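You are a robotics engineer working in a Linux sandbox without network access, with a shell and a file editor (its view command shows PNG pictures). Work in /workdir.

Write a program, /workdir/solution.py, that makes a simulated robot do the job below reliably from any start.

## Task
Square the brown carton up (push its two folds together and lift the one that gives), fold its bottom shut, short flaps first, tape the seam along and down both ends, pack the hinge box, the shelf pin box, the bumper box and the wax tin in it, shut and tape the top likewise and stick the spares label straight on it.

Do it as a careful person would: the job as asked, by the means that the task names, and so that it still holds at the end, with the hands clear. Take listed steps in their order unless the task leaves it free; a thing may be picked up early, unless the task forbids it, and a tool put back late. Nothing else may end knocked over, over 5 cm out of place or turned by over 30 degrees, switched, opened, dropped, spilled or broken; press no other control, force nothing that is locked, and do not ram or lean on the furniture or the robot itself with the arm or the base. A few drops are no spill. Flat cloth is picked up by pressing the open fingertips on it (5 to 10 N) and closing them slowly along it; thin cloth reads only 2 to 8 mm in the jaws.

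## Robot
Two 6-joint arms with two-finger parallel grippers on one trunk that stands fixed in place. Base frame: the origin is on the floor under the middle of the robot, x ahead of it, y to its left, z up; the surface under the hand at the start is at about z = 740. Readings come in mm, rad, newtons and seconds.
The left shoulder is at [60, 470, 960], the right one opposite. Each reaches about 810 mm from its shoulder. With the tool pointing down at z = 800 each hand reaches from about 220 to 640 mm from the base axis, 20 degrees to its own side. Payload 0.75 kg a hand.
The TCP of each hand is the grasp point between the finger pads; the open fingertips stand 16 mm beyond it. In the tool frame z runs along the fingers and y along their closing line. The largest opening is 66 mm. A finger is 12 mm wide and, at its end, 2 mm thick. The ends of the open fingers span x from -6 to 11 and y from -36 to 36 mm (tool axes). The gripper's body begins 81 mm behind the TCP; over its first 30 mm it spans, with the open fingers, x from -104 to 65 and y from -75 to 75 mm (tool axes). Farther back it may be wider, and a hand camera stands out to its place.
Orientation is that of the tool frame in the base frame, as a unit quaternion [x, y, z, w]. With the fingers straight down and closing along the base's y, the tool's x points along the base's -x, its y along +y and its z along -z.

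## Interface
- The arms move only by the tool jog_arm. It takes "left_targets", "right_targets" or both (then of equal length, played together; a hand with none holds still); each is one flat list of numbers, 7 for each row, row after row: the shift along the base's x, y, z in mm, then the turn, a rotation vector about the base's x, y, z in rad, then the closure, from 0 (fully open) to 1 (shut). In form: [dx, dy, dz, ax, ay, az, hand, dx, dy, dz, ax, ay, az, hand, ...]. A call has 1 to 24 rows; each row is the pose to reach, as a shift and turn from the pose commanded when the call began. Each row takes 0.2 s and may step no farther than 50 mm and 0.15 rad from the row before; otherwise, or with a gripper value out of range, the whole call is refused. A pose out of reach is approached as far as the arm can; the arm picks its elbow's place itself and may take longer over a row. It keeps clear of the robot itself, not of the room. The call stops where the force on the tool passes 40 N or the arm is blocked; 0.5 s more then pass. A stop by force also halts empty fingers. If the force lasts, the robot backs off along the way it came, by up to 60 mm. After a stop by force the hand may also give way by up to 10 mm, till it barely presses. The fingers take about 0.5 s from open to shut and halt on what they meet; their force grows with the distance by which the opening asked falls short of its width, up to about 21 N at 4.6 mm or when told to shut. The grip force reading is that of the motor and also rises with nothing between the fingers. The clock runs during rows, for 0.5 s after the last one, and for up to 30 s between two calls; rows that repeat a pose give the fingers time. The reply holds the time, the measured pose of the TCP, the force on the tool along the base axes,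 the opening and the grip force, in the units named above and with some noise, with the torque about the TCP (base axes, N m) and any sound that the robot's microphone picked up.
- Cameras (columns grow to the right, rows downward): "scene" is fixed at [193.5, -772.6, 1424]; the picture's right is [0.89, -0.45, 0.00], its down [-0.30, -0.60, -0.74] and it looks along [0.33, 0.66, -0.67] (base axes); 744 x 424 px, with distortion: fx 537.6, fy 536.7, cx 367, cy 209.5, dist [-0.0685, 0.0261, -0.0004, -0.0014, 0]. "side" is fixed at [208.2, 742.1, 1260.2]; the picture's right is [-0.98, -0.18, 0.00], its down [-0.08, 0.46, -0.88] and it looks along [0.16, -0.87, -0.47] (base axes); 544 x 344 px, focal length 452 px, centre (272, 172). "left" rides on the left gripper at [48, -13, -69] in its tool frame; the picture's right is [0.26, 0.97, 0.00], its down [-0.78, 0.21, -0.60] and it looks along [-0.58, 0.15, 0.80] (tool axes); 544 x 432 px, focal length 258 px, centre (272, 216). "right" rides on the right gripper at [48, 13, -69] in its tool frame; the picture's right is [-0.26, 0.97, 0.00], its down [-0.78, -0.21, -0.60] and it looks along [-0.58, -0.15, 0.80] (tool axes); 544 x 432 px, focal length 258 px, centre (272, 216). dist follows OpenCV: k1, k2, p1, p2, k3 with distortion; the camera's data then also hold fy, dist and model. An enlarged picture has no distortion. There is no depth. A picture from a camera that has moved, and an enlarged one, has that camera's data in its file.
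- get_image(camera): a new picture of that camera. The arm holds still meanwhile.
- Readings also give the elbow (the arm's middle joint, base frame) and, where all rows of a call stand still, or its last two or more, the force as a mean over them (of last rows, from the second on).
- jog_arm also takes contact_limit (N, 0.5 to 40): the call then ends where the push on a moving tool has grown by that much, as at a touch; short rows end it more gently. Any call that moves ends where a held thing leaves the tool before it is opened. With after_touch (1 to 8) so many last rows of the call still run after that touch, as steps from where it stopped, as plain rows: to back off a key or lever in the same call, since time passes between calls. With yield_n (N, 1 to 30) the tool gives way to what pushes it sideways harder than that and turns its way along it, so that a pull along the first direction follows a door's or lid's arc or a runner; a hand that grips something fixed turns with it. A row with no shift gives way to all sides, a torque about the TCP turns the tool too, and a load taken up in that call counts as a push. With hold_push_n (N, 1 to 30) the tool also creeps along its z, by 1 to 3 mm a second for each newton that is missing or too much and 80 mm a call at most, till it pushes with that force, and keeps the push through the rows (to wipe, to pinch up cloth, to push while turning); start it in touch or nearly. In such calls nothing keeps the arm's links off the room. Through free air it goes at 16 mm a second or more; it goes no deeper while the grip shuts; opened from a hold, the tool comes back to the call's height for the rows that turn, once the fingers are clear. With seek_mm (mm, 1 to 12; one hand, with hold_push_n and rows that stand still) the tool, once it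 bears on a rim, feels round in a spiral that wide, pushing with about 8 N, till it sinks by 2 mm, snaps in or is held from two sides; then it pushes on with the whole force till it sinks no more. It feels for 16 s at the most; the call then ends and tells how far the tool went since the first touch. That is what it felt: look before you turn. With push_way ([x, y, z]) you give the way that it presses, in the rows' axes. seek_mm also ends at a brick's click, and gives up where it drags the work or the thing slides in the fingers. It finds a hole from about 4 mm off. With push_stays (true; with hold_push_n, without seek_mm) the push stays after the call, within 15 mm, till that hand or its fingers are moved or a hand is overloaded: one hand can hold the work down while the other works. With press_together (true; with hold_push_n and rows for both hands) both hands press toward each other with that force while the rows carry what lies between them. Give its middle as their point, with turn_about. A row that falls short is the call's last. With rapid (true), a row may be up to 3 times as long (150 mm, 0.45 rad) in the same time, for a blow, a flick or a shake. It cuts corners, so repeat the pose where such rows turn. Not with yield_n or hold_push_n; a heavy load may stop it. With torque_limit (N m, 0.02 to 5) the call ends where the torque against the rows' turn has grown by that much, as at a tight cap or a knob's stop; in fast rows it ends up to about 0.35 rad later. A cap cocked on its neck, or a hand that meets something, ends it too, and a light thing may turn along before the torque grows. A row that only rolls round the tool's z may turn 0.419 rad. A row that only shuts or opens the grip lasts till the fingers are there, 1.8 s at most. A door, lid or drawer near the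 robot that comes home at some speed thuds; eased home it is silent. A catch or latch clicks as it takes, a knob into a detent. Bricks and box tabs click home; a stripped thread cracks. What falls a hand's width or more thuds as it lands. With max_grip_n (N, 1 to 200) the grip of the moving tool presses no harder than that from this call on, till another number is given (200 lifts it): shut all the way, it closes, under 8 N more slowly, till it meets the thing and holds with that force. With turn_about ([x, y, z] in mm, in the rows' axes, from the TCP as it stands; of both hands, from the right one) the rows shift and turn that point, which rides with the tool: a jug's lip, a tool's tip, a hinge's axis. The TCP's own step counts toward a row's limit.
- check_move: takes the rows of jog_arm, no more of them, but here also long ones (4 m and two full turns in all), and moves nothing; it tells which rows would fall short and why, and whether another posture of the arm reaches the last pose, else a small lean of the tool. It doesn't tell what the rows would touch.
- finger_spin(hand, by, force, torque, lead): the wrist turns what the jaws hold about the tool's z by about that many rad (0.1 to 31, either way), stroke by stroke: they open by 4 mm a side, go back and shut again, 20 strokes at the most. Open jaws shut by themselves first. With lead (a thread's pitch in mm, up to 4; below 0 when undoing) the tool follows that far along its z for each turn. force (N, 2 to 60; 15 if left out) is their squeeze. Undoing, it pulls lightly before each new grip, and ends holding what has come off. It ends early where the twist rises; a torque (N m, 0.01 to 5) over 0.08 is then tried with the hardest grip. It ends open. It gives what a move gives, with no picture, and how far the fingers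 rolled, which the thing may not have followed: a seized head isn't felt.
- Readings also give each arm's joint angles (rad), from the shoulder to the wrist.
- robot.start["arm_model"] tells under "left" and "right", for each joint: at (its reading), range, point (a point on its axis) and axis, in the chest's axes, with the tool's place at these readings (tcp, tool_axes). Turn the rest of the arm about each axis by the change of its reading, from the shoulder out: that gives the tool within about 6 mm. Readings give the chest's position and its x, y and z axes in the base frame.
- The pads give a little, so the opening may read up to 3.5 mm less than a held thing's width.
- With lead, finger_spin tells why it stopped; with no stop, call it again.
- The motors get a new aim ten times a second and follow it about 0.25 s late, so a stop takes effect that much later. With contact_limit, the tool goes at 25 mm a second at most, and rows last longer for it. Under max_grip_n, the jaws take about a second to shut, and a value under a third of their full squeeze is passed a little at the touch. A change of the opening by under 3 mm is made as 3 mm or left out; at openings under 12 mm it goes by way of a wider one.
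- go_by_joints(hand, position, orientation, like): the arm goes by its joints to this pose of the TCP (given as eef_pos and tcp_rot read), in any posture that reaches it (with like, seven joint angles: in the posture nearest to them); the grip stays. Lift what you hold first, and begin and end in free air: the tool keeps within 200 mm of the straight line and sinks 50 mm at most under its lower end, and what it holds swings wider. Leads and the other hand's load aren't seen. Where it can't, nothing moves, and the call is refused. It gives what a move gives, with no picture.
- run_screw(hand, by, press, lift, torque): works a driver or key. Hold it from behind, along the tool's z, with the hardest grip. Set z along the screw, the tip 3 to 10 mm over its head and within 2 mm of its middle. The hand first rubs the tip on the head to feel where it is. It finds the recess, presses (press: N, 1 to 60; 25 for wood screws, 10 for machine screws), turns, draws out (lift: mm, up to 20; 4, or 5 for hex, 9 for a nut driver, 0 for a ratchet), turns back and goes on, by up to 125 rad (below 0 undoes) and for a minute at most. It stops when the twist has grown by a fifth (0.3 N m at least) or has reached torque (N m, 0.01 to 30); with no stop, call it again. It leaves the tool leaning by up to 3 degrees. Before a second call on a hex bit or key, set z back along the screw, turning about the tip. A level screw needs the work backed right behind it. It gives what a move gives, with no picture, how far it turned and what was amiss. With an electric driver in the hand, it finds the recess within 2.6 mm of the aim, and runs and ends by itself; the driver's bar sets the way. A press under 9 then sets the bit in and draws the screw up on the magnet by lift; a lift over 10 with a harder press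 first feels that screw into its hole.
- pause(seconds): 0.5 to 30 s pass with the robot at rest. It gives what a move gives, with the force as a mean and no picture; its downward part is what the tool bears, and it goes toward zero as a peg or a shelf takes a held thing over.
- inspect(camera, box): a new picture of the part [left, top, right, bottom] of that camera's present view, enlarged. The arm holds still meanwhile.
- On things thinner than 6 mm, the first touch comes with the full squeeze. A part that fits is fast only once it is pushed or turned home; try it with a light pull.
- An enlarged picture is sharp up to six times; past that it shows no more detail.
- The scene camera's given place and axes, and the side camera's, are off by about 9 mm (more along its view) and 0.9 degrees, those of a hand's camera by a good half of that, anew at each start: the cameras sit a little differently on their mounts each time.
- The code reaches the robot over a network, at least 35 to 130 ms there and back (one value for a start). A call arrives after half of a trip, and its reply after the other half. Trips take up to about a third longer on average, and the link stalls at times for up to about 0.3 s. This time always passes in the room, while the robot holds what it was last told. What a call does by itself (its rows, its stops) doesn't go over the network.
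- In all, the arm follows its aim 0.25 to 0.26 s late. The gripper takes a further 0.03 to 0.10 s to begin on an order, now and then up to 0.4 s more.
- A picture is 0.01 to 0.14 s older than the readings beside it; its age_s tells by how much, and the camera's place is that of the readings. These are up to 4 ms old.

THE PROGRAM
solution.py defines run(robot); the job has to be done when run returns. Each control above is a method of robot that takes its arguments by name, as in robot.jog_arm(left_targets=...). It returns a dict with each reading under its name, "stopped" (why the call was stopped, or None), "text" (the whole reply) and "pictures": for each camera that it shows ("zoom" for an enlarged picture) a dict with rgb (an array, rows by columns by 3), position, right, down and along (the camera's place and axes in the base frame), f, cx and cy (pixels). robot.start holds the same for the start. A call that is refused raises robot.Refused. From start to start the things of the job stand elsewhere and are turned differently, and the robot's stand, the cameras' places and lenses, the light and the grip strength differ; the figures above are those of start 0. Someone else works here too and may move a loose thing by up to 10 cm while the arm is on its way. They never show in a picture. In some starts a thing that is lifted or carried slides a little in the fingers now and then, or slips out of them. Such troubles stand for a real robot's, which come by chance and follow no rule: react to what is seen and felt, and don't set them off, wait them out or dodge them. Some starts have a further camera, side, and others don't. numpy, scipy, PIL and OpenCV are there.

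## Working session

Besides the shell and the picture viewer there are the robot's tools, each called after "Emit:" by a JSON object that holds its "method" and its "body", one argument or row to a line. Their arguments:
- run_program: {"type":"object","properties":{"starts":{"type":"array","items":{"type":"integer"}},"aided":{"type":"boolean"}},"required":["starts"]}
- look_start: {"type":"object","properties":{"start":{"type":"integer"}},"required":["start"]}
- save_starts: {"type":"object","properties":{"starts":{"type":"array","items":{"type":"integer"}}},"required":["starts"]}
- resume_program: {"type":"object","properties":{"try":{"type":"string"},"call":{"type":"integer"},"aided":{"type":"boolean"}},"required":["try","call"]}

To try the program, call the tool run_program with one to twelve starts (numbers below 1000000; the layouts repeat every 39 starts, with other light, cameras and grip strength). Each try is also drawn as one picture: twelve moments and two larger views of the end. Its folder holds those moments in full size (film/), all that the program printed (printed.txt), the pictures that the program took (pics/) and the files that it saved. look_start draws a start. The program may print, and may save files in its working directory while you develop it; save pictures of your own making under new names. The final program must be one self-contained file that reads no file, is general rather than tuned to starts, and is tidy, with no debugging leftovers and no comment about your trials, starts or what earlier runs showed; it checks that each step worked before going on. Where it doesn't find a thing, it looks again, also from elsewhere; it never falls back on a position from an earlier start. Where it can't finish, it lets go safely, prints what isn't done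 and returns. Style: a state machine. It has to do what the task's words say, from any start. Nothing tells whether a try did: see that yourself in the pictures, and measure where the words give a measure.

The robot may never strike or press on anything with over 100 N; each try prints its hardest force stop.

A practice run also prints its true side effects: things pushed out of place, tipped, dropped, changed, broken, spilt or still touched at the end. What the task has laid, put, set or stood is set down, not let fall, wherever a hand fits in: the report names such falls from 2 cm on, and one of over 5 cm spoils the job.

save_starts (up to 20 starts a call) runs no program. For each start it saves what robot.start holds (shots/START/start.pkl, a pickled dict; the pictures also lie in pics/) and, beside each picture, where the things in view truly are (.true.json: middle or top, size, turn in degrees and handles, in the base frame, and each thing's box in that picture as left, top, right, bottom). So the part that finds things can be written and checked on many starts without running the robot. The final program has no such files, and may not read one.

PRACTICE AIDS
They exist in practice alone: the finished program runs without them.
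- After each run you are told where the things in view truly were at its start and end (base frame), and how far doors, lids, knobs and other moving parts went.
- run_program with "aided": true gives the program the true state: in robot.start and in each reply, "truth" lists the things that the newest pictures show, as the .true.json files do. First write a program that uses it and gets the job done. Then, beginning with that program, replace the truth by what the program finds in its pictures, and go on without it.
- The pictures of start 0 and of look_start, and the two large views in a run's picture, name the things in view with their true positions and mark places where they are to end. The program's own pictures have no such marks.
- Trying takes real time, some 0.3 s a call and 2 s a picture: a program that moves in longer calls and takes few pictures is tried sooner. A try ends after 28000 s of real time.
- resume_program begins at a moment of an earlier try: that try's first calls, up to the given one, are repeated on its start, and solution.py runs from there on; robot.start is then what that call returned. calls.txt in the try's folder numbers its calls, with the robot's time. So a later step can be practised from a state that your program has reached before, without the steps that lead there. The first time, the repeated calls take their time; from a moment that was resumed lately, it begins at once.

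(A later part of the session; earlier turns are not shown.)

View /workdir/runs/142_start213/film.png

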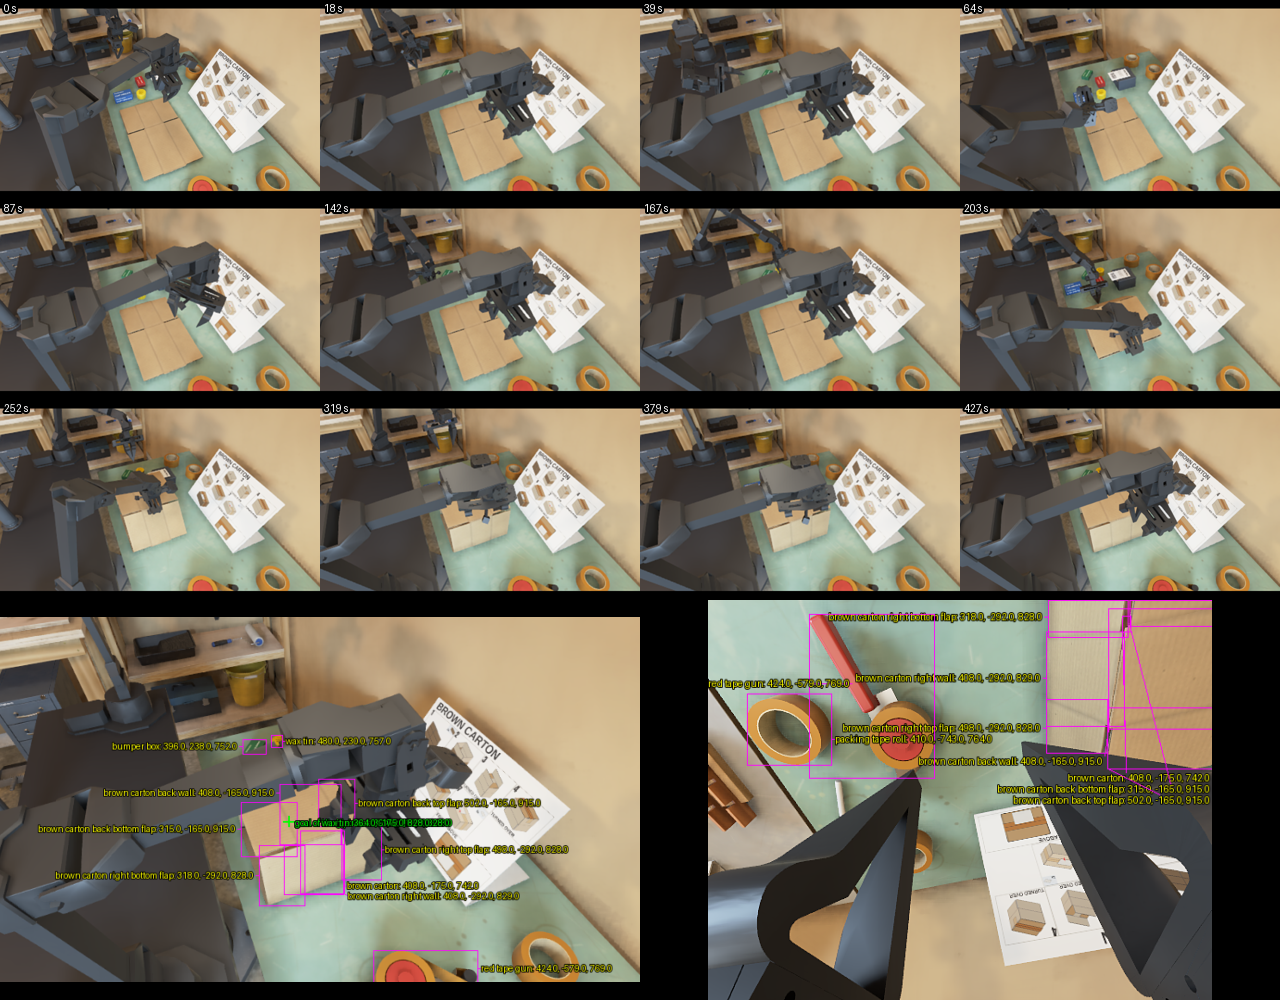

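View /workdir/runs/142_start234/film.png

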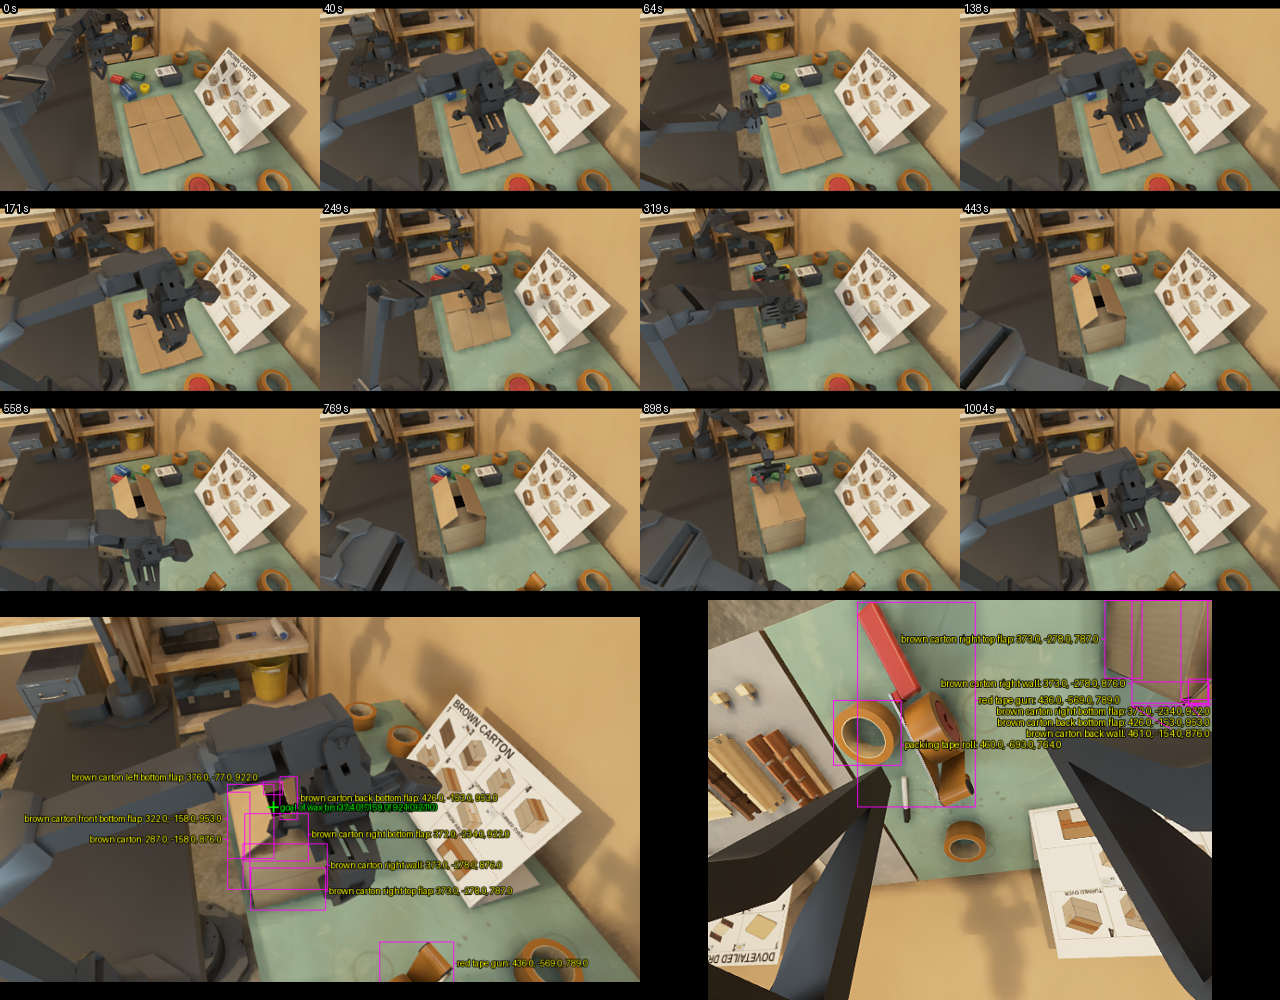

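```bash
cd /workdir && cat src/a_core.py
```

```text
"""Set a flat carton up, pack it, tape it and label it, with two arms and their hand cameras.

The arms are first calibrated from pictures of the table, and the things are found in the same pictures.
A state machine (`Job`) then looks at the carton after every step and picks the step that it needs next:

    clear, drag, crack, square, stand                   make room, square the carton up, stand it bottom up
    fold_short, fold_long, hold_seam, check_seam        shut the end that is up and hold it shut
    fetch_gun, lay_tape, return_gun, spin               tape it, half a seam at a time
    roll, stand, flare, relay, pack                     turn the carton over and pack the goods
    fetch_label, stick_label, finish                    after the top has been shut and taped likewise
    recover, seek, topple, tow_gun, put_back, see_goods after a step that did not work

Lengths are in mm, forces in N, joint angles in rad and other angles in degrees. A pose is (position, axes).
"""

import copy
import itertools
from collections import Counter, namedtuple
from contextlib import suppress

import cv2
import numpy as np
from scipy.spatial.transform import Rotation

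LEFT, RIGHT = "left", "right"
HANDS = (LEFT, RIGHT)
SIDE = {LEFT: 1, RIGHT: -1}
TABLE = 740.0


class Failure(Exception):
    """A step did not work."""


class Stopped(Failure):
    """The robot ended a move by itself: it met something, or lost what it held."""


# ------------------------------------------------------------------ geometry

def vec(*values):
    return np.array(values, float)


EX, EY, EZ = np.eye(3)
ZERO = np.zeros(3)
DOWN = np.diag([-1.0, 1.0, -1.0])


def unit(v):
    return np.asarray(v, float) / np.linalg.norm(v)


def turn(rotvec):
    return cv2.Rodrigues(np.asarray(rotvec, float))[0]


def turn_of(matrix):
    return Rotation.from_matrix(matrix).as_rotvec()


def rx(degrees):
    return turn(EX * np.radians(degrees))


def ry(degrees):
    return turn(EY * np.radians(degrees))


def rz(degrees):
    return turn(EZ * np.radians(degrees))


def frame(z, y):
    """Axes with this z and a y as near as can be to the given one."""
    z = unit(z)
    y = unit(y - z * np.dot(y, z))
    return np.column_stack([np.cross(y, z), y, z])


def heading(v):
    return np.degrees(np.arctan2(v[1], v[0]))


def wrap(angle, period=2 * np.pi):
    return (angle + period / 2) % period - period / 2


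def blend(a, b, k):
    """The pose at the share k of the way from pose a to pose b."""
    return a[0] + k * (b[0] - a[0]), turn(k * turn_of(b[1] @ a[1].T)) @ a[1]


def apart(a, b):
    """Distance and angle between two poses."""
    return np.linalg.norm(a[0] - b[0]), np.arccos(np.clip((np.trace(a[1].T @ b[1]) - 1) / 2, -1, 1))


def dense(way):
    """A way of poses with more poses in between."""
    poses = way[:1]
    for a, b in zip(way, way[1:]):
        distance, angle = apart(a, b)
        poses += [blend(a, b, k) for k in np.linspace(0, 1, 2 + int(max(distance / 35, angle / 0.25)))[1:]]
    return poses


def shifted(pose, shift):
    return pose[0] + shift, pose[1]


def lean(back, degrees):
    """Tool axes that lean from upright toward a level direction, with the camera underneath."""
    return frame(-EZ - np.tan(np.radians(degrees)) * back, np.cross(back, EZ))


def tip_at(point, R, x=10.0, y=0.0):
    """The pose with these axes that brings a point of the fingertips' plane to a place."""
    return point - R @ vec(x, y, 16), R


def eye(target, distance, azimuth, tilt, roll=0):
    """The pose from which a hand's camera sees a target from this side, past the fingertips."""
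    sight = lean(rz(azimuth) @ EX, tilt) @ rz(roll)
    R = sight @ ry(22)
    return target - distance * sight[:, 2] - R @ vec(48, 0, -69), R


def held(pose, hold):
    """Where the hand is if a thing has this pose; hold is the hand's pose in the thing's frame."""
    return pose[0] + pose[1] @ hold[0], pose[1] @ hold[1]


def closure(opening):
    return float(np.clip(1 - opening / 66, 0, 1))


def inverse(pose):
    return -pose[1].T @ pose[0], pose[1].T


# ---------------------------------------------------------------------- arms

class Arm:
    """Kinematics, calibration and servo model of one arm.

    Joint vectors are motor readings. The robot's rows refer to the nominal
    chain; `pose` and `solve` refer to the calibrated one."""

    UPPER, FORE, HAND = np.hypot(60, 300), 300.0, 199.7
    LIMITS = np.array([[-3.05, -1.81, 0.55, -3.05, -1.83, -3.05], [3.05, 1.22, 2.89, 3.05, 2.19, 3.05]])
    STIFFNESS = vec(65, 400, 400, 70, 120, 50)
    SAG = vec(0, 0.0023, 0.0023, 0.013, 0.009, 0.006)
    STICTION = vec(0.004, 0.009, 0.007, 0.004, 0.002, 0.004)
    TOOL = np.array([[0.0, 0, 1], [0, 1, 0], [-1, 0, 0]])

    def __init__(self, hand):
        self.hand = hand
        self.sense = -SIDE[hand]
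        self.shoulder = vec(60, 470 * SIDE[hand], 960)
        self.errors = np.zeros(18)  # joint offsets, base shift and tilt, camera shift and tilt
        self.q = self.command = self.goal = None
        self.slip = np.zeros(6)
        self.grip = 0.0
        self.load = ZERO
        self.carried = np.zeros((0, 3))  # points on what the hand holds
        self.table_tone = None

    @property
    def aim(self):
        return self.pose(self.goal)

    def unload(self):
        self.load, self.carried = ZERO, np.zeros((0, 3))

    def chain(self, q):
        """Nominal TCP, tool axes, and each joint's point and axis."""
        s = self.sense
        points, axes, at, R = [], [], self.shoulder, np.eye(3)
        links = ((s * EZ, q[0], ZERO), (EY, q[1], vec(60, 0, 300)), (EY, q[2] - np.pi / 2, self.FORE * EX),
                 (s * EX, q[3], ZERO), (EY, q[4], ZERO), (s * EX, q[5], self.HAND * EX))
        for axis, angle, link in links:
            points.append(at)
            axes.append(R @ axis)
            R = R @ turn(axis * angle)
            at = at + R @ link
        return at, R @ self.TOOL, np.array(points), np.array(axes)

    def pose(self, q=None, errors=None):
        e = self.errors if errors is None else errors
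        p, R = self.chain((self.q if q is None else q) + e[:6])[:2]
        tilt = turn(e[9:12])
        return self.shoulder + e[6:9] + tilt @ (p - self.shoulder), tilt @ R

    def solutions(self, p, R):
        """The two wrist postures for a pose; none if it is out of reach."""
        tilt = turn(self.errors[9:12])
        R = tilt.T @ R
        w = tilt.T @ (p - self.shoulder - self.errors[6:9]) - R[:, 2] * self.HAND
        cos_elbow = (w @ w - self.UPPER ** 2 - self.FORE ** 2) / (2 * self.UPPER * self.FORE)
        if abs(cos_elbow) > 1:
            return []
        elbow, bend, waist = np.arccos(cos_elbow), np.arctan2(60, 300), np.arctan2(w[1], w[0])
        lift = (np.arctan2(np.hypot(w[0], w[1]), w[2]) - bend
                - np.arctan2(self.FORE * np.sin(elbow), self.UPPER + self.FORE * np.cos(elbow)))
        M = (turn(EZ * waist) @ turn(EY * (lift + elbow + bend - np.pi / 2))).T @ R @ self.TOOL.T
        s = self.sense
        return [wrap(vec(s * waist, lift, elbow + bend, s * np.arctan2(k * M[1, 0], -k * M[2, 0]),
                         k * np.arccos(np.clip(M[0, 0], -1, 1)), s * np.arctan2(k * M[0, 1], k * M[0, 2]))
                     - self.errors[:6]) for k in (1, -1)]

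    def track(self, poses, q):
        """Joint angles along poses, going on from q without a jump; None if out of reach."""
        out = []
        for p, R in poses:
            options = [q + wrap(s - q) for s in self.solutions(p, R)]
            if not options:
                return None
            q = min(options, key=lambda s: np.abs(s - q).sum())
            out.append(q)
        return np.array(out)

    def margin(self, Q):
        """How far a joint track stays from the joint limits and from the straight wrist."""
        if Q is None:
            return -9.0
        Q = np.atleast_2d(Q)
        return min((Q - self.LIMITS[0]).min(), (self.LIMITS[1] - Q).min(), (Q[:, 4] * np.sign(Q[0, 4])).min() - 0.1)

    def between(self, postures):
        """A joint track through postures, in steps that fit into a row each."""
        track = [postures[0]]
        for a, b in zip(postures, postures[1:]):
            poses = [self.chain(q)[:2] for q in np.linspace(a, b, 7)]
            rows = max(6 * max(d / 42, angle / 0.135) for d, angle in map(apart, poses, poses[1:]))
            track += list(np.linspace(a, b, int(max(rows, np.abs(b - a).max() / 0.2)) + 2)[1:])
        return np.array(track)

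    def lead(self, q, force=ZERO):
        """How far the command must run ahead of q against gravity and friction, and to exert a force."""
        p, R, points, axes = self.chain(q)
        elbow, wrist = points[2], points[3]
        masses = ((0.8, (self.shoulder + elbow) / 2, 2), (0.9, (elbow + wrist) / 2, 3), (0.3, wrist, 3),
                  (0.75, p + R @ vec(-15, 0, -110), 6))
        weight = sum(9.81e-3 * m * np.cross(axes, c - points)[:, 2] * (np.arange(6) < n) for m, c, n in masses)
        push = np.cross(axes, p - points) @ (force + self.load) / 1000
        return self.SAG * weight + self.STICTION * self.slip + push / self.STIFFNESS


class Rig:
    """The robot in the calibrated frame."""

    def __init__(self, robot):
        self.robot = robot
        self.arms = {h: Arm(h) for h in HANDS}
        self.reply = None
        self.read(robot.start)
        for arm in self.arms.values():
            self.rebase(arm)

    def read(self, reply):
        if "left_joint angles" not in reply:
            return reply
        self.reply = reply
        for h, arm in self.arms.items():
            arm.q = np.delete(np.array(reply[h + "_joint angles"], float), 2)
        return reply

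    @staticmethod
    def rebase(arm):
        """The hand is free: what it was told follows from where it is."""
        arm.command = arm.q + arm.lead(arm.q)
        arm.goal = arm.q

    def pose(self, hand):
        return self.arms[hand].pose()

    def force(self, hand):
        return np.array(self.reply[hand + "_wrist_force"], float)

    def opening(self, hand):
        return self.reply[hand + "_opening"]

    def play(self, commands, **options):
        """Send joint commands, equally many for each hand."""
        poses = {h: [self.arms[h].chain(q)[:2] for q in [self.arms[h].command, *Q]] for h, Q in commands.items()}
        limit = 2.9 if options.get("rapid") else 0.97
        rows = {h: [] for h in commands}
        for i in range(len(next(iter(commands.values())))):
            gaps = [apart(P[i], P[i + 1]) for P in poses.values()]
            n = max(1, int(np.ceil(max(max(d / 50, a / 0.15) for d, a in gaps) / limit)))
            for h, P in poses.items():
                rows[h] += [blend(P[i], P[i + 1], k / n) for k in range(1, n + 1)]
        origin = {h: P[0] for h, P in poses.items()}
        for first in range(0, len(next(iter(rows.values()))), 24):
            targets = {}
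            for h, P in rows.items():
                p0, R0 = origin[h]
                part = P[first:first + 24]
                targets[h + "_targets"] = [float(x) for p, R in part
                                           for x in (*(p - p0), *turn_of(R @ R0.T), self.arms[h].grip)]
                origin[h] = part[-1]
            stopped = self.read(self.robot.jog_arm(**targets, **options))["stopped"]
            if stopped:
                for h in commands:
                    self.arms[h].command = self.arms[h].goal = self.arms[h].q
                raise Stopped(stopped)
        for h, Q in commands.items():
            self.arms[h].command = Q[-1]

    def follow(self, tracks, forces=None, free=True, rest=1, **options):
        """Run joint tracks. forces: what each hand is to exert, one vector or one for each point of its track."""
        commands = {}
        for h, Q in tracks.items():
            arm = self.arms[h]
            F = np.broadcast_to((forces or {}).get(h, ZERO), (len(Q), 3))
            last, out = arm.goal if forces and h in forces else arm.q, []
            for q, f in zip(Q, F):
                arm.slip, last = np.clip(arm.slip + (q - last) / 0.002, -1, 1), q
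                out.append(q + arm.lead(q, f))
            commands[h] = out + out[-1:] * rest
        self.play(commands, **options)
        for h, Q in tracks.items():
            if free and not forces:
                self.rebase(self.arms[h])
            self.arms[h].goal = Q[-1]

    def move(self, ways, step=35.0, forces=None, **options):
        """Move in straight lines through waypoints (pose lists of equal length), the hands in step.

        forces: for each hand one vector, or one for the start and one for each waypoint."""
        ways = {h: [self.arms[h].aim, *way] for h, way in ways.items()}
        shares = []
        for i in range(len(next(iter(ways.values()))) - 1):
            gaps = [apart(way[i], way[i + 1]) for way in ways.values()]
            n = max(1, int(np.ceil(max(max(d / step, a / min(0.13, step / 150)) for d, a in gaps))))
            shares += [(i, k / n) for k in range(1, n + 1)]
        tracks, pushes = {}, {}
        for h, way in ways.items():
            arm = self.arms[h]
            tracks[h] = arm.track([blend(way[i], way[i + 1], k) for i, k in shares], arm.q)
            if tracks[h] is None or (tracks[h] < arm.LIMITS[0] - 0.02).any() or (tracks[h] > arm.LIMITS[1] + 0.02).any():
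                raise Failure(f"the {h} arm cannot reach {np.round(way[-1][0])}")
            if forces and h in forces:
                F = np.broadcast_to(forces[h], (len(way), 3))
                pushes[h] = np.array([F[i] + k * (F[i + 1] - F[i]) for i, k in shares])
        self.follow(tracks, pushes, **options)
        for h in ways.keys() - pushes.keys():
            if apart(self.pose(h), ways[h][-1])[0] > 35:
                raise Failure(f"the {h} hand is held up")

    def place(self, goals, within=2.0, tries=2, **options):
        """Bring free hands to poses and correct what is left."""
        for _ in range(tries + 1):
            self.move({h: [goal] for h, goal in goals.items()}, **options)
            gaps = {h: apart(self.pose(h), goal) for h, goal in goals.items()}
            goals = {h: goal for h, goal in goals.items() if gaps[h][0] > within or gaps[h][1] > within / 100}
            if not goals:
                return

    def lift_off(self, shifts, step=15):
        """Stop pressing, so that nothing is dragged along, and then move the hands by shifts from where they are."""
        for h in shifts:
            self.arms[h].goal = self.arms[h].q
        self.move({h: [shifted(self.pose(h), shift) for shift in (ZERO, *way)] for h, way in shifts.items()}, step)

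    def sweep(self, routes):
        """Go by the joints through postures, which is for free air only; a straight wrist is passed in one quick row."""
        for _ in range(3):
            for h, arm in ((h, self.arms[h]) for h in routes):
                route = [arm.q, *routes[h]]
                while flips := [i for i in range(1, len(route)) if route[i - 1][4] * route[i][4] < 0]:
                    before, after = route[flips[0] - 1:flips[0] + 1]
                    near = before + (after - before) * before[4] / (before[4] - after[4])
                    near[4] = 0.21 * np.sign(before[4])
                    self.interpolate({h: [*route[1:flips[0]], near]})
                    self.follow({h: [arm.q - 2 * near[4] * np.eye(6)[4]]}, rapid=True)
                    route = [after, *route[flips[0]:]]
                routes[h] = route[1:]
            self.interpolate(routes)
            routes = {h: route[-1:] for h, route in routes.items() if np.abs(self.arms[h].q - route[-1]).max() > 0.25}
            if not routes:
                return
        raise Failure("an arm did not get to its posture")

    def interpolate(self, routes):
        tracks = {h: self.arms[h].between([self.arms[h].q, *route])[1:] for h, route in routes.items()}
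        rows = max(map(len, tracks.values()))
        self.follow({h: Q[np.minimum(np.arange(rows), len(Q) - 1)] for h, Q in tracks.items()})

    def grip(self, closures, **options):
        for h, closure in closures.items():
            self.arms[h].grip = closure
        self.play({h: [self.arms[h].command] * 2 for h in closures}, **options)
```

```bash
cd /workdir && cat src/f_erect.py
```

```text
# ------------------------------------------- squaring the carton, turning it

class Squaring(namedtuple("Squaring", "origin axes x shift flip slant")):
    """The hands' poses while the flat carton opens to an angle: the left one blocks a fold, the right one lifts the other.

    They meet the folds at x, and take the carton to the right by shift."""

    TILT = 18

    def point(self, angle, y, z):
        return self.origin + self.axes @ vec(self.x, y - self.shift * np.clip((angle - 66) / 20, 0, 1), z)

    def lifter(self, angle, out=0, up=0, depth=None):
        """One fingertip reaches below the top of the fold by depth; by default so far that the other comes to bear."""
        cos, sin = np.cos(np.radians(angle)), np.sin(np.radians(angle))
        depth = depth or np.interp(angle, (70, 84), (16, 20.4))
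        y = -35 - 171 * cos - 3.7 * sin + depth * min(np.tan(np.radians(self.TILT)), cos / sin)
        return tip_at(self.point(angle, y - out, 7 + 170 * sin - depth + up),
                      self.axes @ rx(self.TILT) @ rz(90 - 90 * self.flip) @ DOWN, 3.5, -33 * self.flip)

    def blocker(self, angle, out=0, up=0, risen=True):
        """Once the wall is steep, the hand leans away from it, and the fingertips rise unless they stick to it."""
        (azimuth, tilt), steep = self.slant, np.interp(angle, (62, 82), (0, 1))
        return tip_at(self.point(angle, 204 + out, 13 * np.sin(np.radians(tilt)) + up + 22 * steep * risen),
                      lean(self.axes @ rz(azimuth) @ EY, tilt + steep * (36 - tilt)) @ rz(180))


class Erecting(Preparing):
    """The states that square the carton up, stand it on an end, spin it and roll it over."""

    def lay_out(self):
        """Choose where the carton is to be squared up and where it is to stand."""
        def cost(move):
            return np.linalg.norm(move[:2]) / 600 + abs(move[2] - swing) / 50

        self.station = self.choose_station(-150)
        swing = np.clip(self.flat.place[2], -8, 16) - self.flat.place[2]
        moves = sorted(corners(np.arange(-135, 91, 15), np.arange(-45, 106, 15), {swing, swing / 2, 0}), key=cost)
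        fixed, tube = [TRUNK, *self.feeder.boxes(), *self.gun.boxes()], Carton()
        best = -np.inf, None
        for move in moves:
            place = self.flat.place + move
            if move.any() and distances(self.flat.boxes(place)[0].points(25), fixed).min() < 12:
                continue
            mark, plan, _ = self.plan_squaring(place, fixed)
            if mark - cost(move) > best[0]:
                tube.place = vec(*plan.point(90, 75, 0)[:2], place[2])
                mark = min(mark, 0.4 + self.plan_standing(tube, self.station, fixed)[0])
                best = max(best, (mark - cost(move), place), key=lambda item: item[0])
            if best[0] > 0.8 - cost(move):
                break
        self.bench = best[1]
        return self.clear

    def work_room(self):
        """The part of the table that the carton and the hands need."""
        fold = Box.spanning((-150, 150), (-206, 275), (0, 100))
        return [Box.spanning((0, self.station[0] + 175), (-500, 85), (TABLE, TABLE + 100)),
                *(fold.moved(*self.flat.pose(place)) for place in (self.flat.place, self.bench) if place is not None)]

    def motor_room(self):
        """Where the motor of the hand that blocks the fold would best come down as it leans."""
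        plan = self.plan_squaring(self.bench, self.obstacles(self.flat, self.carton, *self.goods))[1]
        motor = Box.spanning((-130, -40), (-45, 45), (-147, -73))
        return [motor.moved(*plan.blocker(angle, risen=False)) for angle in (66, 74, 82) if plan]

    def clear(self):
        """Set the goods aside that are in the way."""
        def within(boxes):
            return [good for good in self.goods if distances(good.boxes()[0].points(15), boxes).min() < 0]

        room, crowding = self.work_room() + self.motor_room(), within(self.work_room())
        if not crowding and self.plan_squaring(self.bench, self.obstacles(self.flat, self.carton))[0] < 0.7:
            crowding = within(room)
        if not crowding:
            return self.square if self.flat.place is None else self.drag
        for good in sorted(crowding, key=lambda good: -good.place[1]):
            if self.transfer(LEFT, good, self.spare_places(good, room)):
                return self.clear
        for good in crowding:
            if (self.make_room(good, [], room)
                    or self.transfer(RIGHT, good, self.free_places(good, np.arange(280, 400, 15), (0, 20, 40), range(0, 360, 30)))):
                return self.clear
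        return self.nudge(max(crowding, key=lambda good: good.place[1]))

    def see_goods(self):
        """The goods may have been pushed about: see where they are, and clear them away again."""
        self.make_way(LEFT)
        self.travel({LEFT: vec(*self.SURVEY[LEFT][9])}, 0)
        views = [self.view(LEFT)]
        for good in self.goods:
            if not good.search(views, self.table, near=200):
                self.find(good)
        self.bench = self.carton.flat_place()
        return self.clear

    def choose_station(self, y):
        """A place near this y at which the carton has room to spin."""
        wish = vec(np.clip(self.table.front + 110, 350, 385), y)
        places = corners(wish[0] + np.arange(-15, 16, 5), y + np.arange(-60, 61, 5), (TABLE + 20,))
        room = distances(places[:, None] + drum(0, 0, 152, (0,)), [*self.feeder.boxes(), *self.gun.boxes()]).min(1)
        return places[np.argmax(10 * np.minimum(room, 22) - np.linalg.norm(places[:, :2] - wish, axis=1)), :2]

    def see_carton(self, hands=HANDS):
        """Look at the carton from both sides and bring what is known of it up to date.

        Once its bottom is shut, its outline is much the same every way up; the tape tells whether it has turned."""
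        guesses = [self.carton, *filter(None, [self.former])]
        for tilts, turns in (((45, 35, 55), (10, 30, -10, 50)), ((30, 20), (50, 70, 30))):
            sights = {h: [(SIDE[h] * (90 + turn_), tilt) for turn_ in turns for tilt in tilts] for h in hands}
            views = self.look(self.carton.pose()[0] + 20 * EZ, 400, sights)
            fits = [copy.copy(guess) for guess in guesses]
            marks = [guess.refit(views, self.table) for guess in fits]
            if max(marks) > 0.7:
                marks = [mark + 0.05 * guess.taped(views, -1 if guess.floored else 1).sum() for mark, guess in zip(marks, fits)]
                marks[0] += 0.08
                vars(self.carton).update(vars(fits[np.argmax(marks)]))
                self.former = None
                return views
        raise Failure("the carton is not as it should be")

    def see_flat(self):
        centre = self.flat.pose()[0]
        views = self.look(centre, 400, {h: [(SIDE[h] * (90 + a), tilt) for tilt in (35, 45) for a in (10, 30, 50)] for h in HANDS})
        if not (self.flat.refit(views) or self.flat.search(views, self.table)):
            self.find(self.flat)

    def drag(self):
        """Slide the flat carton under the fingertips to where it can be squared up. Towed by an end, it turns as well."""
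        flat, spread = self.flat, 15000.0  # the square of the radius at which the table's friction acts
        for _ in range(7):
            self.see_flat()
            centre, axes = flat.pose()
            (across, along, _), swing = (self.bench - flat.place) * (1, 1, 0) @ axes, np.radians(self.bench[2] - flat.place[2])
            if np.hypot(across, along) < 12 and abs(swing) < 0.11:
                break
            if abs(swing) > 0.11:
                across = np.copysign(max(abs(across), spread * abs(swing) / 140), across)
            lever = np.clip(-spread * swing * across / (across ** 2 + 400), -140, 140)

            def way(option):
                share, azimuth, tilt = option
                y = 10 + share * lever
                move = axes @ vec(across * (1 + (y - 10) ** 2 / spread), along, 0)
                touch = tip_at(centre + axes @ vec(0, y, np.interp(y, (35, 204), (13, 7))), axes @ rz(azimuth) @ lean(-EX, tilt), 3.5)
                there = shifted(touch, move + 8 * unit(move))
                return {RIGHT: [shifted(touch, 40 * EZ), touch, there, shifted(there, 40 * EZ)]}

            option, postures = self.choose(itertools.product((1, 0.6, 0.3, 0), (90, 45, 0, 135), (0, 8)), way, self.obstacles(flat), 0)
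            _, touch, there, _ = way(option)[RIGHT]
            self.travel(postures, 0)
            self.place({RIGHT: shifted(touch, 8 * EZ)})
            self.slide(RIGHT, touch, there, 8)
            flat.place = flat.place + axes @ vec(across, along, 0) + vec(0, 0, np.degrees(-option[0] * lever * across / spread))
        else:
            self.see_flat()
        return self.crack

    def plan_squaring(self, place, boxes, angle=2):
        """The mark of the best way to square the carton up at a place, that way, and the postures to begin in."""
        origin, axes = self.flat.pose(place)
        tube = Carton()
        for shift in (0, 30, 60, 90, 120):
            tube.place, tube.shear = vec(*(origin + axes @ vec(0, 146 - shift, 0))[:2], place[2]), 135
            if min(distances(box.points(30), boxes).min() for box in tube.boxes()) > 12:
                break
        best = -np.inf, None, None
        for x in (-10, -25, 8):
            lifts = []
            for flip in (1, -1):
                plan = Squaring(origin, axes, x, shift, flip, None)
                way = [plan.lifter(angle, 12, 50), plan.lifter(angle, 12, 4), *map(plan.lifter, np.linspace(angle + 8, 135, 6))]
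                lifts.append((*self.rate(RIGHT, way, boxes, 0), plan))
            lift_mark, lift, plan = max(lifts, key=lambda result: result[0])
            if lift_mark <= best[0]:
                continue
            for slant in ((0, 25), (20, 25), (35, 25), (0, 30), (20, 30), (35, 30), (20, 35), (35, 35)):
                plan = plan._replace(slant=slant)
                way = [plan.blocker(0, 8, 50), plan.blocker(0, 8), plan.blocker(82, risen=False), plan.blocker(90),
                       plan.blocker(90, 90, 90)]
                mark, block = self.rate(LEFT, way, boxes, 1)
                mark = min(lift_mark, mark - (slant[1] - 25) / 20)
                if mark > max(best[0], -0.6):
                    best = mark, plan, {LEFT: block[0], RIGHT: lift[0]}
                if best[0] > 0.8:
                    return best
        return best

    def reach_folds(self, angle):
        """Set the left fingertips on the table beside one fold, with the right hand over the other."""
        _, plan, postures = self.plan_squaring(self.flat.place if angle == 2 else self.bench,
                                               self.obstacles(self.flat, self.carton), angle)
        if not plan:
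            raise Failure("the hands cannot get at the carton's folds")
        self.arms[LEFT].grip, self.arms[RIGHT].grip = 1, 0
        self.travel(postures)
        self.place({LEFT: plan.blocker(0, 8, 6), RIGHT: plan.lifter(angle, 12, 9 if angle == 2 else 0)})
        self.move({LEFT: [plan.blocker(0, 8)]}, 4, {LEFT: [ZERO, -8 * EZ]})
        return plan

    def push_folds(self, plan, stages, up=0, depth=None):
        """Go through stages: angle, gap, push along the carton, and how hard the left and the right hand press down."""
        along = plan.axes[:, 1]
        self.move({LEFT: [plan.blocker(a, gap) for a, gap, *_ in stages[1:]],
                   RIGHT: [plan.lifter(a, gap, up, depth) for a, gap, *_ in stages[1:]]}, 7,
                  {LEFT: [-f * along - z * EZ for *_, f, z, _ in stages], RIGHT: [f * along - z * EZ for *_, f, _, z in stages]})

    def crack(self):
        """Push the folds together and lift the one that gives. Lying flat, it gives only to a push at mid thickness."""
        plan = self.reach_folds(2)
        self.move({RIGHT: [plan.lifter(2, 12, 0, 12)]}, 4, {RIGHT: [ZERO, -5 * EZ]})
        up = self.pose(RIGHT)[0][2] - self.arms[RIGHT].aim[0][2] + (1, 2.5, -0.5, 4, -2)[self.failures["crack"] % 5]
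        self.place({RIGHT: plan.lifter(2, 8, up, 3.5)}, 1, 3)
        give = max(abs(np.diff([arm.lead(arm.q, k * plan.axes[:, 1])[0] for k in (0, 1)])[0]) for arm in self.arms.values())
        push = min(16, 0.105 / give)
        stages = [(2, 8, 0, 8, 0), *((2, 0, f, 10, 0) for f in np.linspace(2, push, 5))]
        self.push_folds(plan, stages, up, 3.5)
        span = apart(*map(self.pose, HANDS))[0]
        stages = [stages[-1], *((a, 0, push, 10, 0) for a in (6, 10, 16)), (22, 0, 0.8 * push, 8, 0), (30, 0, 0.6 * push, 6, 0)]
        self.push_folds(plan, stages, up, 3.5)
        opened = 3 < span - apart(*map(self.pose, HANDS))[0] < 27
        stages = [stages[-1], *((a, 0, 7, 5, 0) for a in (40, 50, 60, 50, 40))] if opened else [(30, 0, 0, 3, 0)]
        self.push_folds(plan, [*stages, (30, 0, 3, 3, 0), *((a, 4, 0, 2, 0) for a in (22, 12, 5)[:1 if opened else 3])], up, 3.5)
        self.move({h: [shifted(self.pose(h), SIDE[h] * 20 * plan.axes[:, 1] + z * EZ) for z in (3, 60)] for h in HANDS})
        if not opened:
            raise Failure("the carton does not open")
        self.carton.place, self.carton.shear, self.flat.place = self.flat.place, 16, None
        return self.assess

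    def square(self):
        """Push on, and bend the walls so far past square that they spring back to square."""
        carton = self.carton
        self.bench = carton.flat_place()
        plan = self.reach_folds(carton.shear)
        stages = [(a, 0, 7, 5 * (a < 60), 0) for a in np.linspace(carton.shear, 82, 10)]
        self.push_folds(plan, [(carton.shear, 8, 0, 8, 0), *stages, (87, 0, 7, 0, 5), (92, 0, 6, 0, 10), (97, 0, 6, 0, 16)])
        self.move({LEFT: [plan.blocker(90, 25, 25), plan.blocker(90, 90, 90)]})
        self.withdraw(LEFT)
        self.move({RIGHT: [plan.lifter(a) for a in range(106, 135, 7)]}, 10, {RIGHT: 5 * plan.axes[:, 1] - 14 * EZ})
        self.wait(10)
        plan = plan._replace(origin=plan.origin - plan.shift * plan.axes[:, 1], shift=0)
        clear = [plan.lifter(a, 0, up) for a, up in zip(range(127, 80, -7), range(6, 20, 2))]  # so as not to drag the walls back
        self.move({RIGHT: clear}, 12, free=False)
        self.move({RIGHT: [plan.lifter(80, 15, 35), plan.lifter(80, 20, 70)]})
        carton.place, carton.shear = vec(*plan.point(90, 75, 0)[:2], carton.place[2]), 88
        return self.assess

    def spin(self):
        """Give the standing carton a quarter turn: two fingertips push opposite walls."""
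        carton = self.carton
        across = carton.across
        start, end = carton.place + vec(0, 0, 90) * across, vec(*self.station, -90)
        half, lever = (124, 60) if across else (89, 90)
        height, shares = carton.pose()[0][2] + 30, np.linspace(0, 1, 10)

        def at(h, style, k, out=0, up=0):
            x, y, yaw = start + k * (end - start)
            point = vec(x, y, height + up) + SIDE[h] * rz(yaw) @ vec(-half - out - np.interp(yaw, (-45, 0), (0, 8)), lever, 0)
            return tip_at(point, lean(rz(style[0]) @ EY * SIDE[h], style[1]), -3)

        def way(h, style):
            return [at(h, style, 0, 20, 65), at(h, style, 0, 18), *(at(h, style, k) for k in shares),
                    at(h, style, 1, 20), at(h, style, 1, 20, 65)]

        ways, postures = {}, {}
        for h in HANDS:
            styles = itertools.product((2 - 6 * SIDE[h], -12 * SIDE[h], 8 * SIDE[h]), (50, 42, 58, 35))
            style, posture = self.choose(styles, lambda style: {h: way(h, style)}, self.obstacles(carton), 1)
            ways[h], postures[h] = way(h, style), posture[h]
        self.travel(postures, 1)
        self.place({h: ways[h][1] for h in HANDS}, 3)
        self.former, carton.place = copy.copy(carton), vec(*self.station, 0 if across else -90)
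        carton.credit = carton.credit[::-1] if across else carton.credit + self.tape
        pushes = [ZERO, *(rz(-90 * k) @ EX * (0.5 + 1.5 * carton.floored) for k in shares), ZERO]
        self.move({h: ways[h][2:-1] for h in HANDS}, 12, {h: SIDE[h] * np.array(pushes) for h in HANDS})
        self.move({h: ways[h][-1:] for h in HANDS})
        return self.assess

    def shift(self):
        """Clamp the standing carton by its ends and slide it to its station."""
        carton = self.carton
        start, goal, height = carton.place, vec(*self.station, 0), carton.pose()[0][2] + 32

        def at(h, slant, k, out=0, up=0):
            x, y, yaw = start + k * (goal - start)
            back = SIDE[h] * rz(yaw) @ EY
            return tip_at(vec(x, y, height + up) + (124 + out) * back, lean(back, slant), -6)

        def ways(slant):
            return {h: [at(h, slant, 0, 30, 70), at(h, slant, 0, 14), at(h, slant, 1), at(h, slant, 1, 30, 70)] for h in HANDS}

        slant, postures = self.choose((80, 76, 68, 58), ways, self.obstacles(carton), 0)
        clamp = 7 + 2 * carton.floored
        stages = [(0, 0, 0), (0, 0, 0), (0, 0, 3), (0, 0, clamp), (1, 0, clamp), (1, 0, clamp), (1, 0, 3), (1, 0, 0), (1, 4, 0), (1, 20, 0)]
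        drag = (0.5 + carton.floored) * unit((goal - start) * (1, 1, 0))
        self.travel(postures, 0)
        self.place({h: way[1] for h, way in ways(slant).items()})
        self.move({h: [at(h, slant, k, out) for k, out, _ in stages[1:]] for h in HANDS}, 8,
                  {h: [-SIDE[h] * f * EY + drag * k * (f > 0) for k, _, f in stages] for h in HANDS})
        carton.place = goal
        self.move({h: way[-1:] for h, way in ways(slant).items()})
        return self.assess

    def roll(self):
        """Clamp the carton by its ends and roll it away from the robot, so that its open end faces the robot."""
        carton = self.carton
        start, fixed = carton.place, self.obstacles(carton)

        def pose(goal, angle, lift=0):
            x, y, yaw = start + angle / 90 * (goal - start)
            t = np.radians(angle)
            return vec(x, y, TABLE + 89 * np.sin(t) + 136 * np.cos(t) + lift), rz(yaw) @ ry(angle)

        def at(h, option, angle, lift=0, out=0):
            slant, x, goal, twist = option
            back = SIDE[h] * EY
            return held(pose(goal, angle, lift), tip_at(x * EX + (124 + out) * back, ry(-twist) @ lean(back, slant), -6))

        def ways(option):
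            return {h: [shifted(at(h, option, 0, 0, 30), 60 * EZ), at(h, option, 0, 0, 14), *(at(h, option, a, 14) for a in (0, 30, 60, 90)),
                        at(h, option, 90, -2, 22), shifted(at(h, option, 90, 0, 40), 90 * EZ)] for h in HANDS}

        def room(goal):
            body = Box.spanning((-89, 89), (-124, 124), (-136, 53)).points(30)
            return min(distances(p + body @ R.T, fixed).min() for p, R in (pose(goal, a) for a in (30, 60, 90)))

        def ease(goal):
            rolled.place = goal
            return min(self.plan_standing(rolled, station, fixed)[0], 0.6)

        def squeeze(stages, step):
            self.move({h: [at(h, option, *stage[:3]) for stage in stages[1:]] for h in HANDS}, step,
                      {h: [-SIDE[h] * f * EY + 0.6 * (lift > 0) * EZ for _, lift, _, f in stages] for h in HANDS})
            return apart(*map(self.pose, HANDS))[0]

        rolled, station = Carton(), self.choose_station(-155)
        rolled.floored = True
        goals = corners((460, 435, 410), start[1] + vec(0, -25, 25, -50, 50, -75), (0,))
        goals = [(ease(goal), goal) for goal in goals if room(goal) > 10]
        goals = [goal for mark, goal in sorted(goals, key=lambda item: -item[0]) if mark > 0.3][:10]
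        option, postures = self.choose(itertools.product((79, 76), (-30, -50), goals, (45, 60, 30)), ways, fixed, 0)
        self.travel(postures, 0)
        self.place({h: way[1] for h, way in ways(option).items()})
        span = squeeze([(0, 0, 0, f) for f in (0, 0, 3, 6, 9)], 6)
        self.former, self.station, rolled.place = copy.copy(carton), station, option[2]
        vars(carton).update(vars(rolled))
        for angles in ((0, 0, 10, 20, 30), (30, 40, 50), (50, 60, 70), (70, 80, 90)):
            if squeeze([(a, 14, 0, 9) for a in angles], 15) < span - 16:
                self.move({h: [shifted(self.pose(h), 50 * SIDE[h] * EY + z * EZ) for z in (10, 50)] for h in HANDS}, 15, free=False)
                raise Failure("the carton has slipped from between the hands")
        squeeze([(90, 14, 0, 9), *((90, -2, out, f) for out, f in ((0, 9), (0, 6.5), (0, 4), (0, 2), (0, 0), (3, 0), (8, 0), (22, 0)))], 6)
        self.move({h: way[-1:] for h, way in ways(option).items()})
        return self.assess

    def plan_standing(self, carton, station, boxes):
        """The mark of the best way to pinch a lying carton's upper flap and swing it up, that way, and the posture to begin in."""
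        start, yaw, shear = carton.pose()[0], carton.place[2], np.radians(carton.shear)
        rise = 52.5 if carton.floored else 136
        best = -1, None, None
        for skew, y, flip in itertools.product((25, 40, 10, -5, 55, -20), (0, -25), (1, -1)):
            def at(angle, lift=0, depth=115):
                k, t = angle / 90, np.radians(angle)
                centre = vec(*(start[:2] + k * (station - start[:2])), TABLE + 89 * np.cos(t) + rise * np.sin(t) + lift)
                hold = vec(86.5 * np.sin(shear), y - 86.5 * np.cos(shear), depth), frame(rx(skew) @ -EZ, flip * EX)
                return held((centre, rz(yaw * (1 - k)) @ ry(angle - 90)), hold)

            way = [at(0, depth=170), at(0), *(at(a, 22) for a in range(10, 81, 10)), at(90, 14), at(90), at(90, depth=175)]
            mark, Q = self.rate(RIGHT, way, boxes, 0.3)
            if mark > best[0]:
                best = mark, way, Q[0]
            if mark > 0.6:
                break
        return best

    def stand(self):
        """Pinch the upper flap of the lying carton and swing it up, so that the carton stands on its other end."""
        carton, arm = self.carton, self.arms[RIGHT]
        mark, way, posture = self.plan_standing(carton, self.station, self.obstacles(carton))
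        if mark < -0.1:
            raise Failure("the hand cannot get at the carton's upper flap")
        before, grasp, *swing, down, off = way
        self.park(LEFT)
        self.travel({RIGHT: posture}, 0.3)
        self.place({RIGHT: before})
        self.place({RIGHT: grasp}, step=20)
        self.grip({RIGHT: 1})
        self.former, arm.load = copy.copy(carton), 1.2 * EZ
        carton.lying, carton.place = False, vec(*self.station, 0)
        self.move({RIGHT: [*swing, down]}, 15)
        arm.load = ZERO
        self.grip({RIGHT: 0.5})
        self.move({RIGHT: [off]})
        return self.assess
```

```bash
cd /workdir && ls runs/142_start213 runs/142_start213/pics | head -80; sed -n 105,150p runs/142_start213/calls.txt | cut -c1-330
```

```text
runs/142_start213:
calls.txt
film
film.png
pics
printed.txt
solution.py

runs/142_start213/pics:
000_left.json
000_left.png
000_right.json
000_right.png
000_scene.json
000_scene.png
000_side.json
000_side.png
004_left.json
004_left.png
006_left.json
006_left.png
009_left.json
009_left.png
013_left.json
013_left.png
016_left.json
016_left.png
018_left.json
018_left.png
021_left.json
021_left.png
023_left.json
023_left.png
026_left.json
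026_left.png
030_left.json
030_left.png
034_right.json
034_right.png
038_right.json
038_right.png
040_right.json
040_right.png
043_right.json
043_right.png
045_right.json
045_right.png
048_right.json
048_right.png
050_right.json
050_right.png
053_right.json
053_right.png
055_right.json
055_right.png
059_right.json
059_right.png
064_left.json
064_left.png
066_left.json
066_left.png
080_left.json
080_left.png
084_left.json
084_left.png
088_left.json
088_left.png
103_left.json
103_left.png
106_left.json
106_left.png
107_right.json
107_right.png
127_left.json
127_left.png
129_right.json
129_right.png
148_left.json
148_left.png
149_right.json
105 213.4 s get_image
106 213.5 s get_image
107 219.6 s jog_arm
108 220.4 s jog_arm
109 221.7 s jog_arm
110 222.7 s jog_arm
111 223.9 s jog_arm
112 229.3 s jog_arm
113 233.1 s jog_arm
114 234.9 s jog_arm
115 236.0 s jog_arm
116 238.2 s jog_arm
117 241.2 s jog_arm
118 251.8 s pause
119 255.4 s jog_arm
120 256.8 s jog_arm
121 262.2 s jog_arm
122 263.0 s jog_arm
123 263.1 s get_image
124 263.3 s get_image
125 267.5 s jog_arm
126 273.0 s jog_arm
127 275.0 s jog_arm
128 276.0 s jog_arm
129 277.0 s jog_arm
130 277.8 s jog_arm
131 278.8 s jog_arm
132 280.6 s jog_arm
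133 286.1 s jog_arm
134 287.3 s jog_arm
135 290.8 s jog_arm
136 290.9 s get_image
137 291.0 s get_image
138 295.1 s jog_arm
139 300.6 s jog_arm
140 302.4 s jog_arm
141 303.2 s jog_arm
142 304.0 s jog_arm
143 304.8 s jog_arm
144 305.6 s jog_arm
145 306.6 s jog_arm
146 308.4 s jog_arm
147 313.9 s jog_arm
148 315.3 s jog_arm
149 318.7 s jog_arm
150 318.8 s get_image
```

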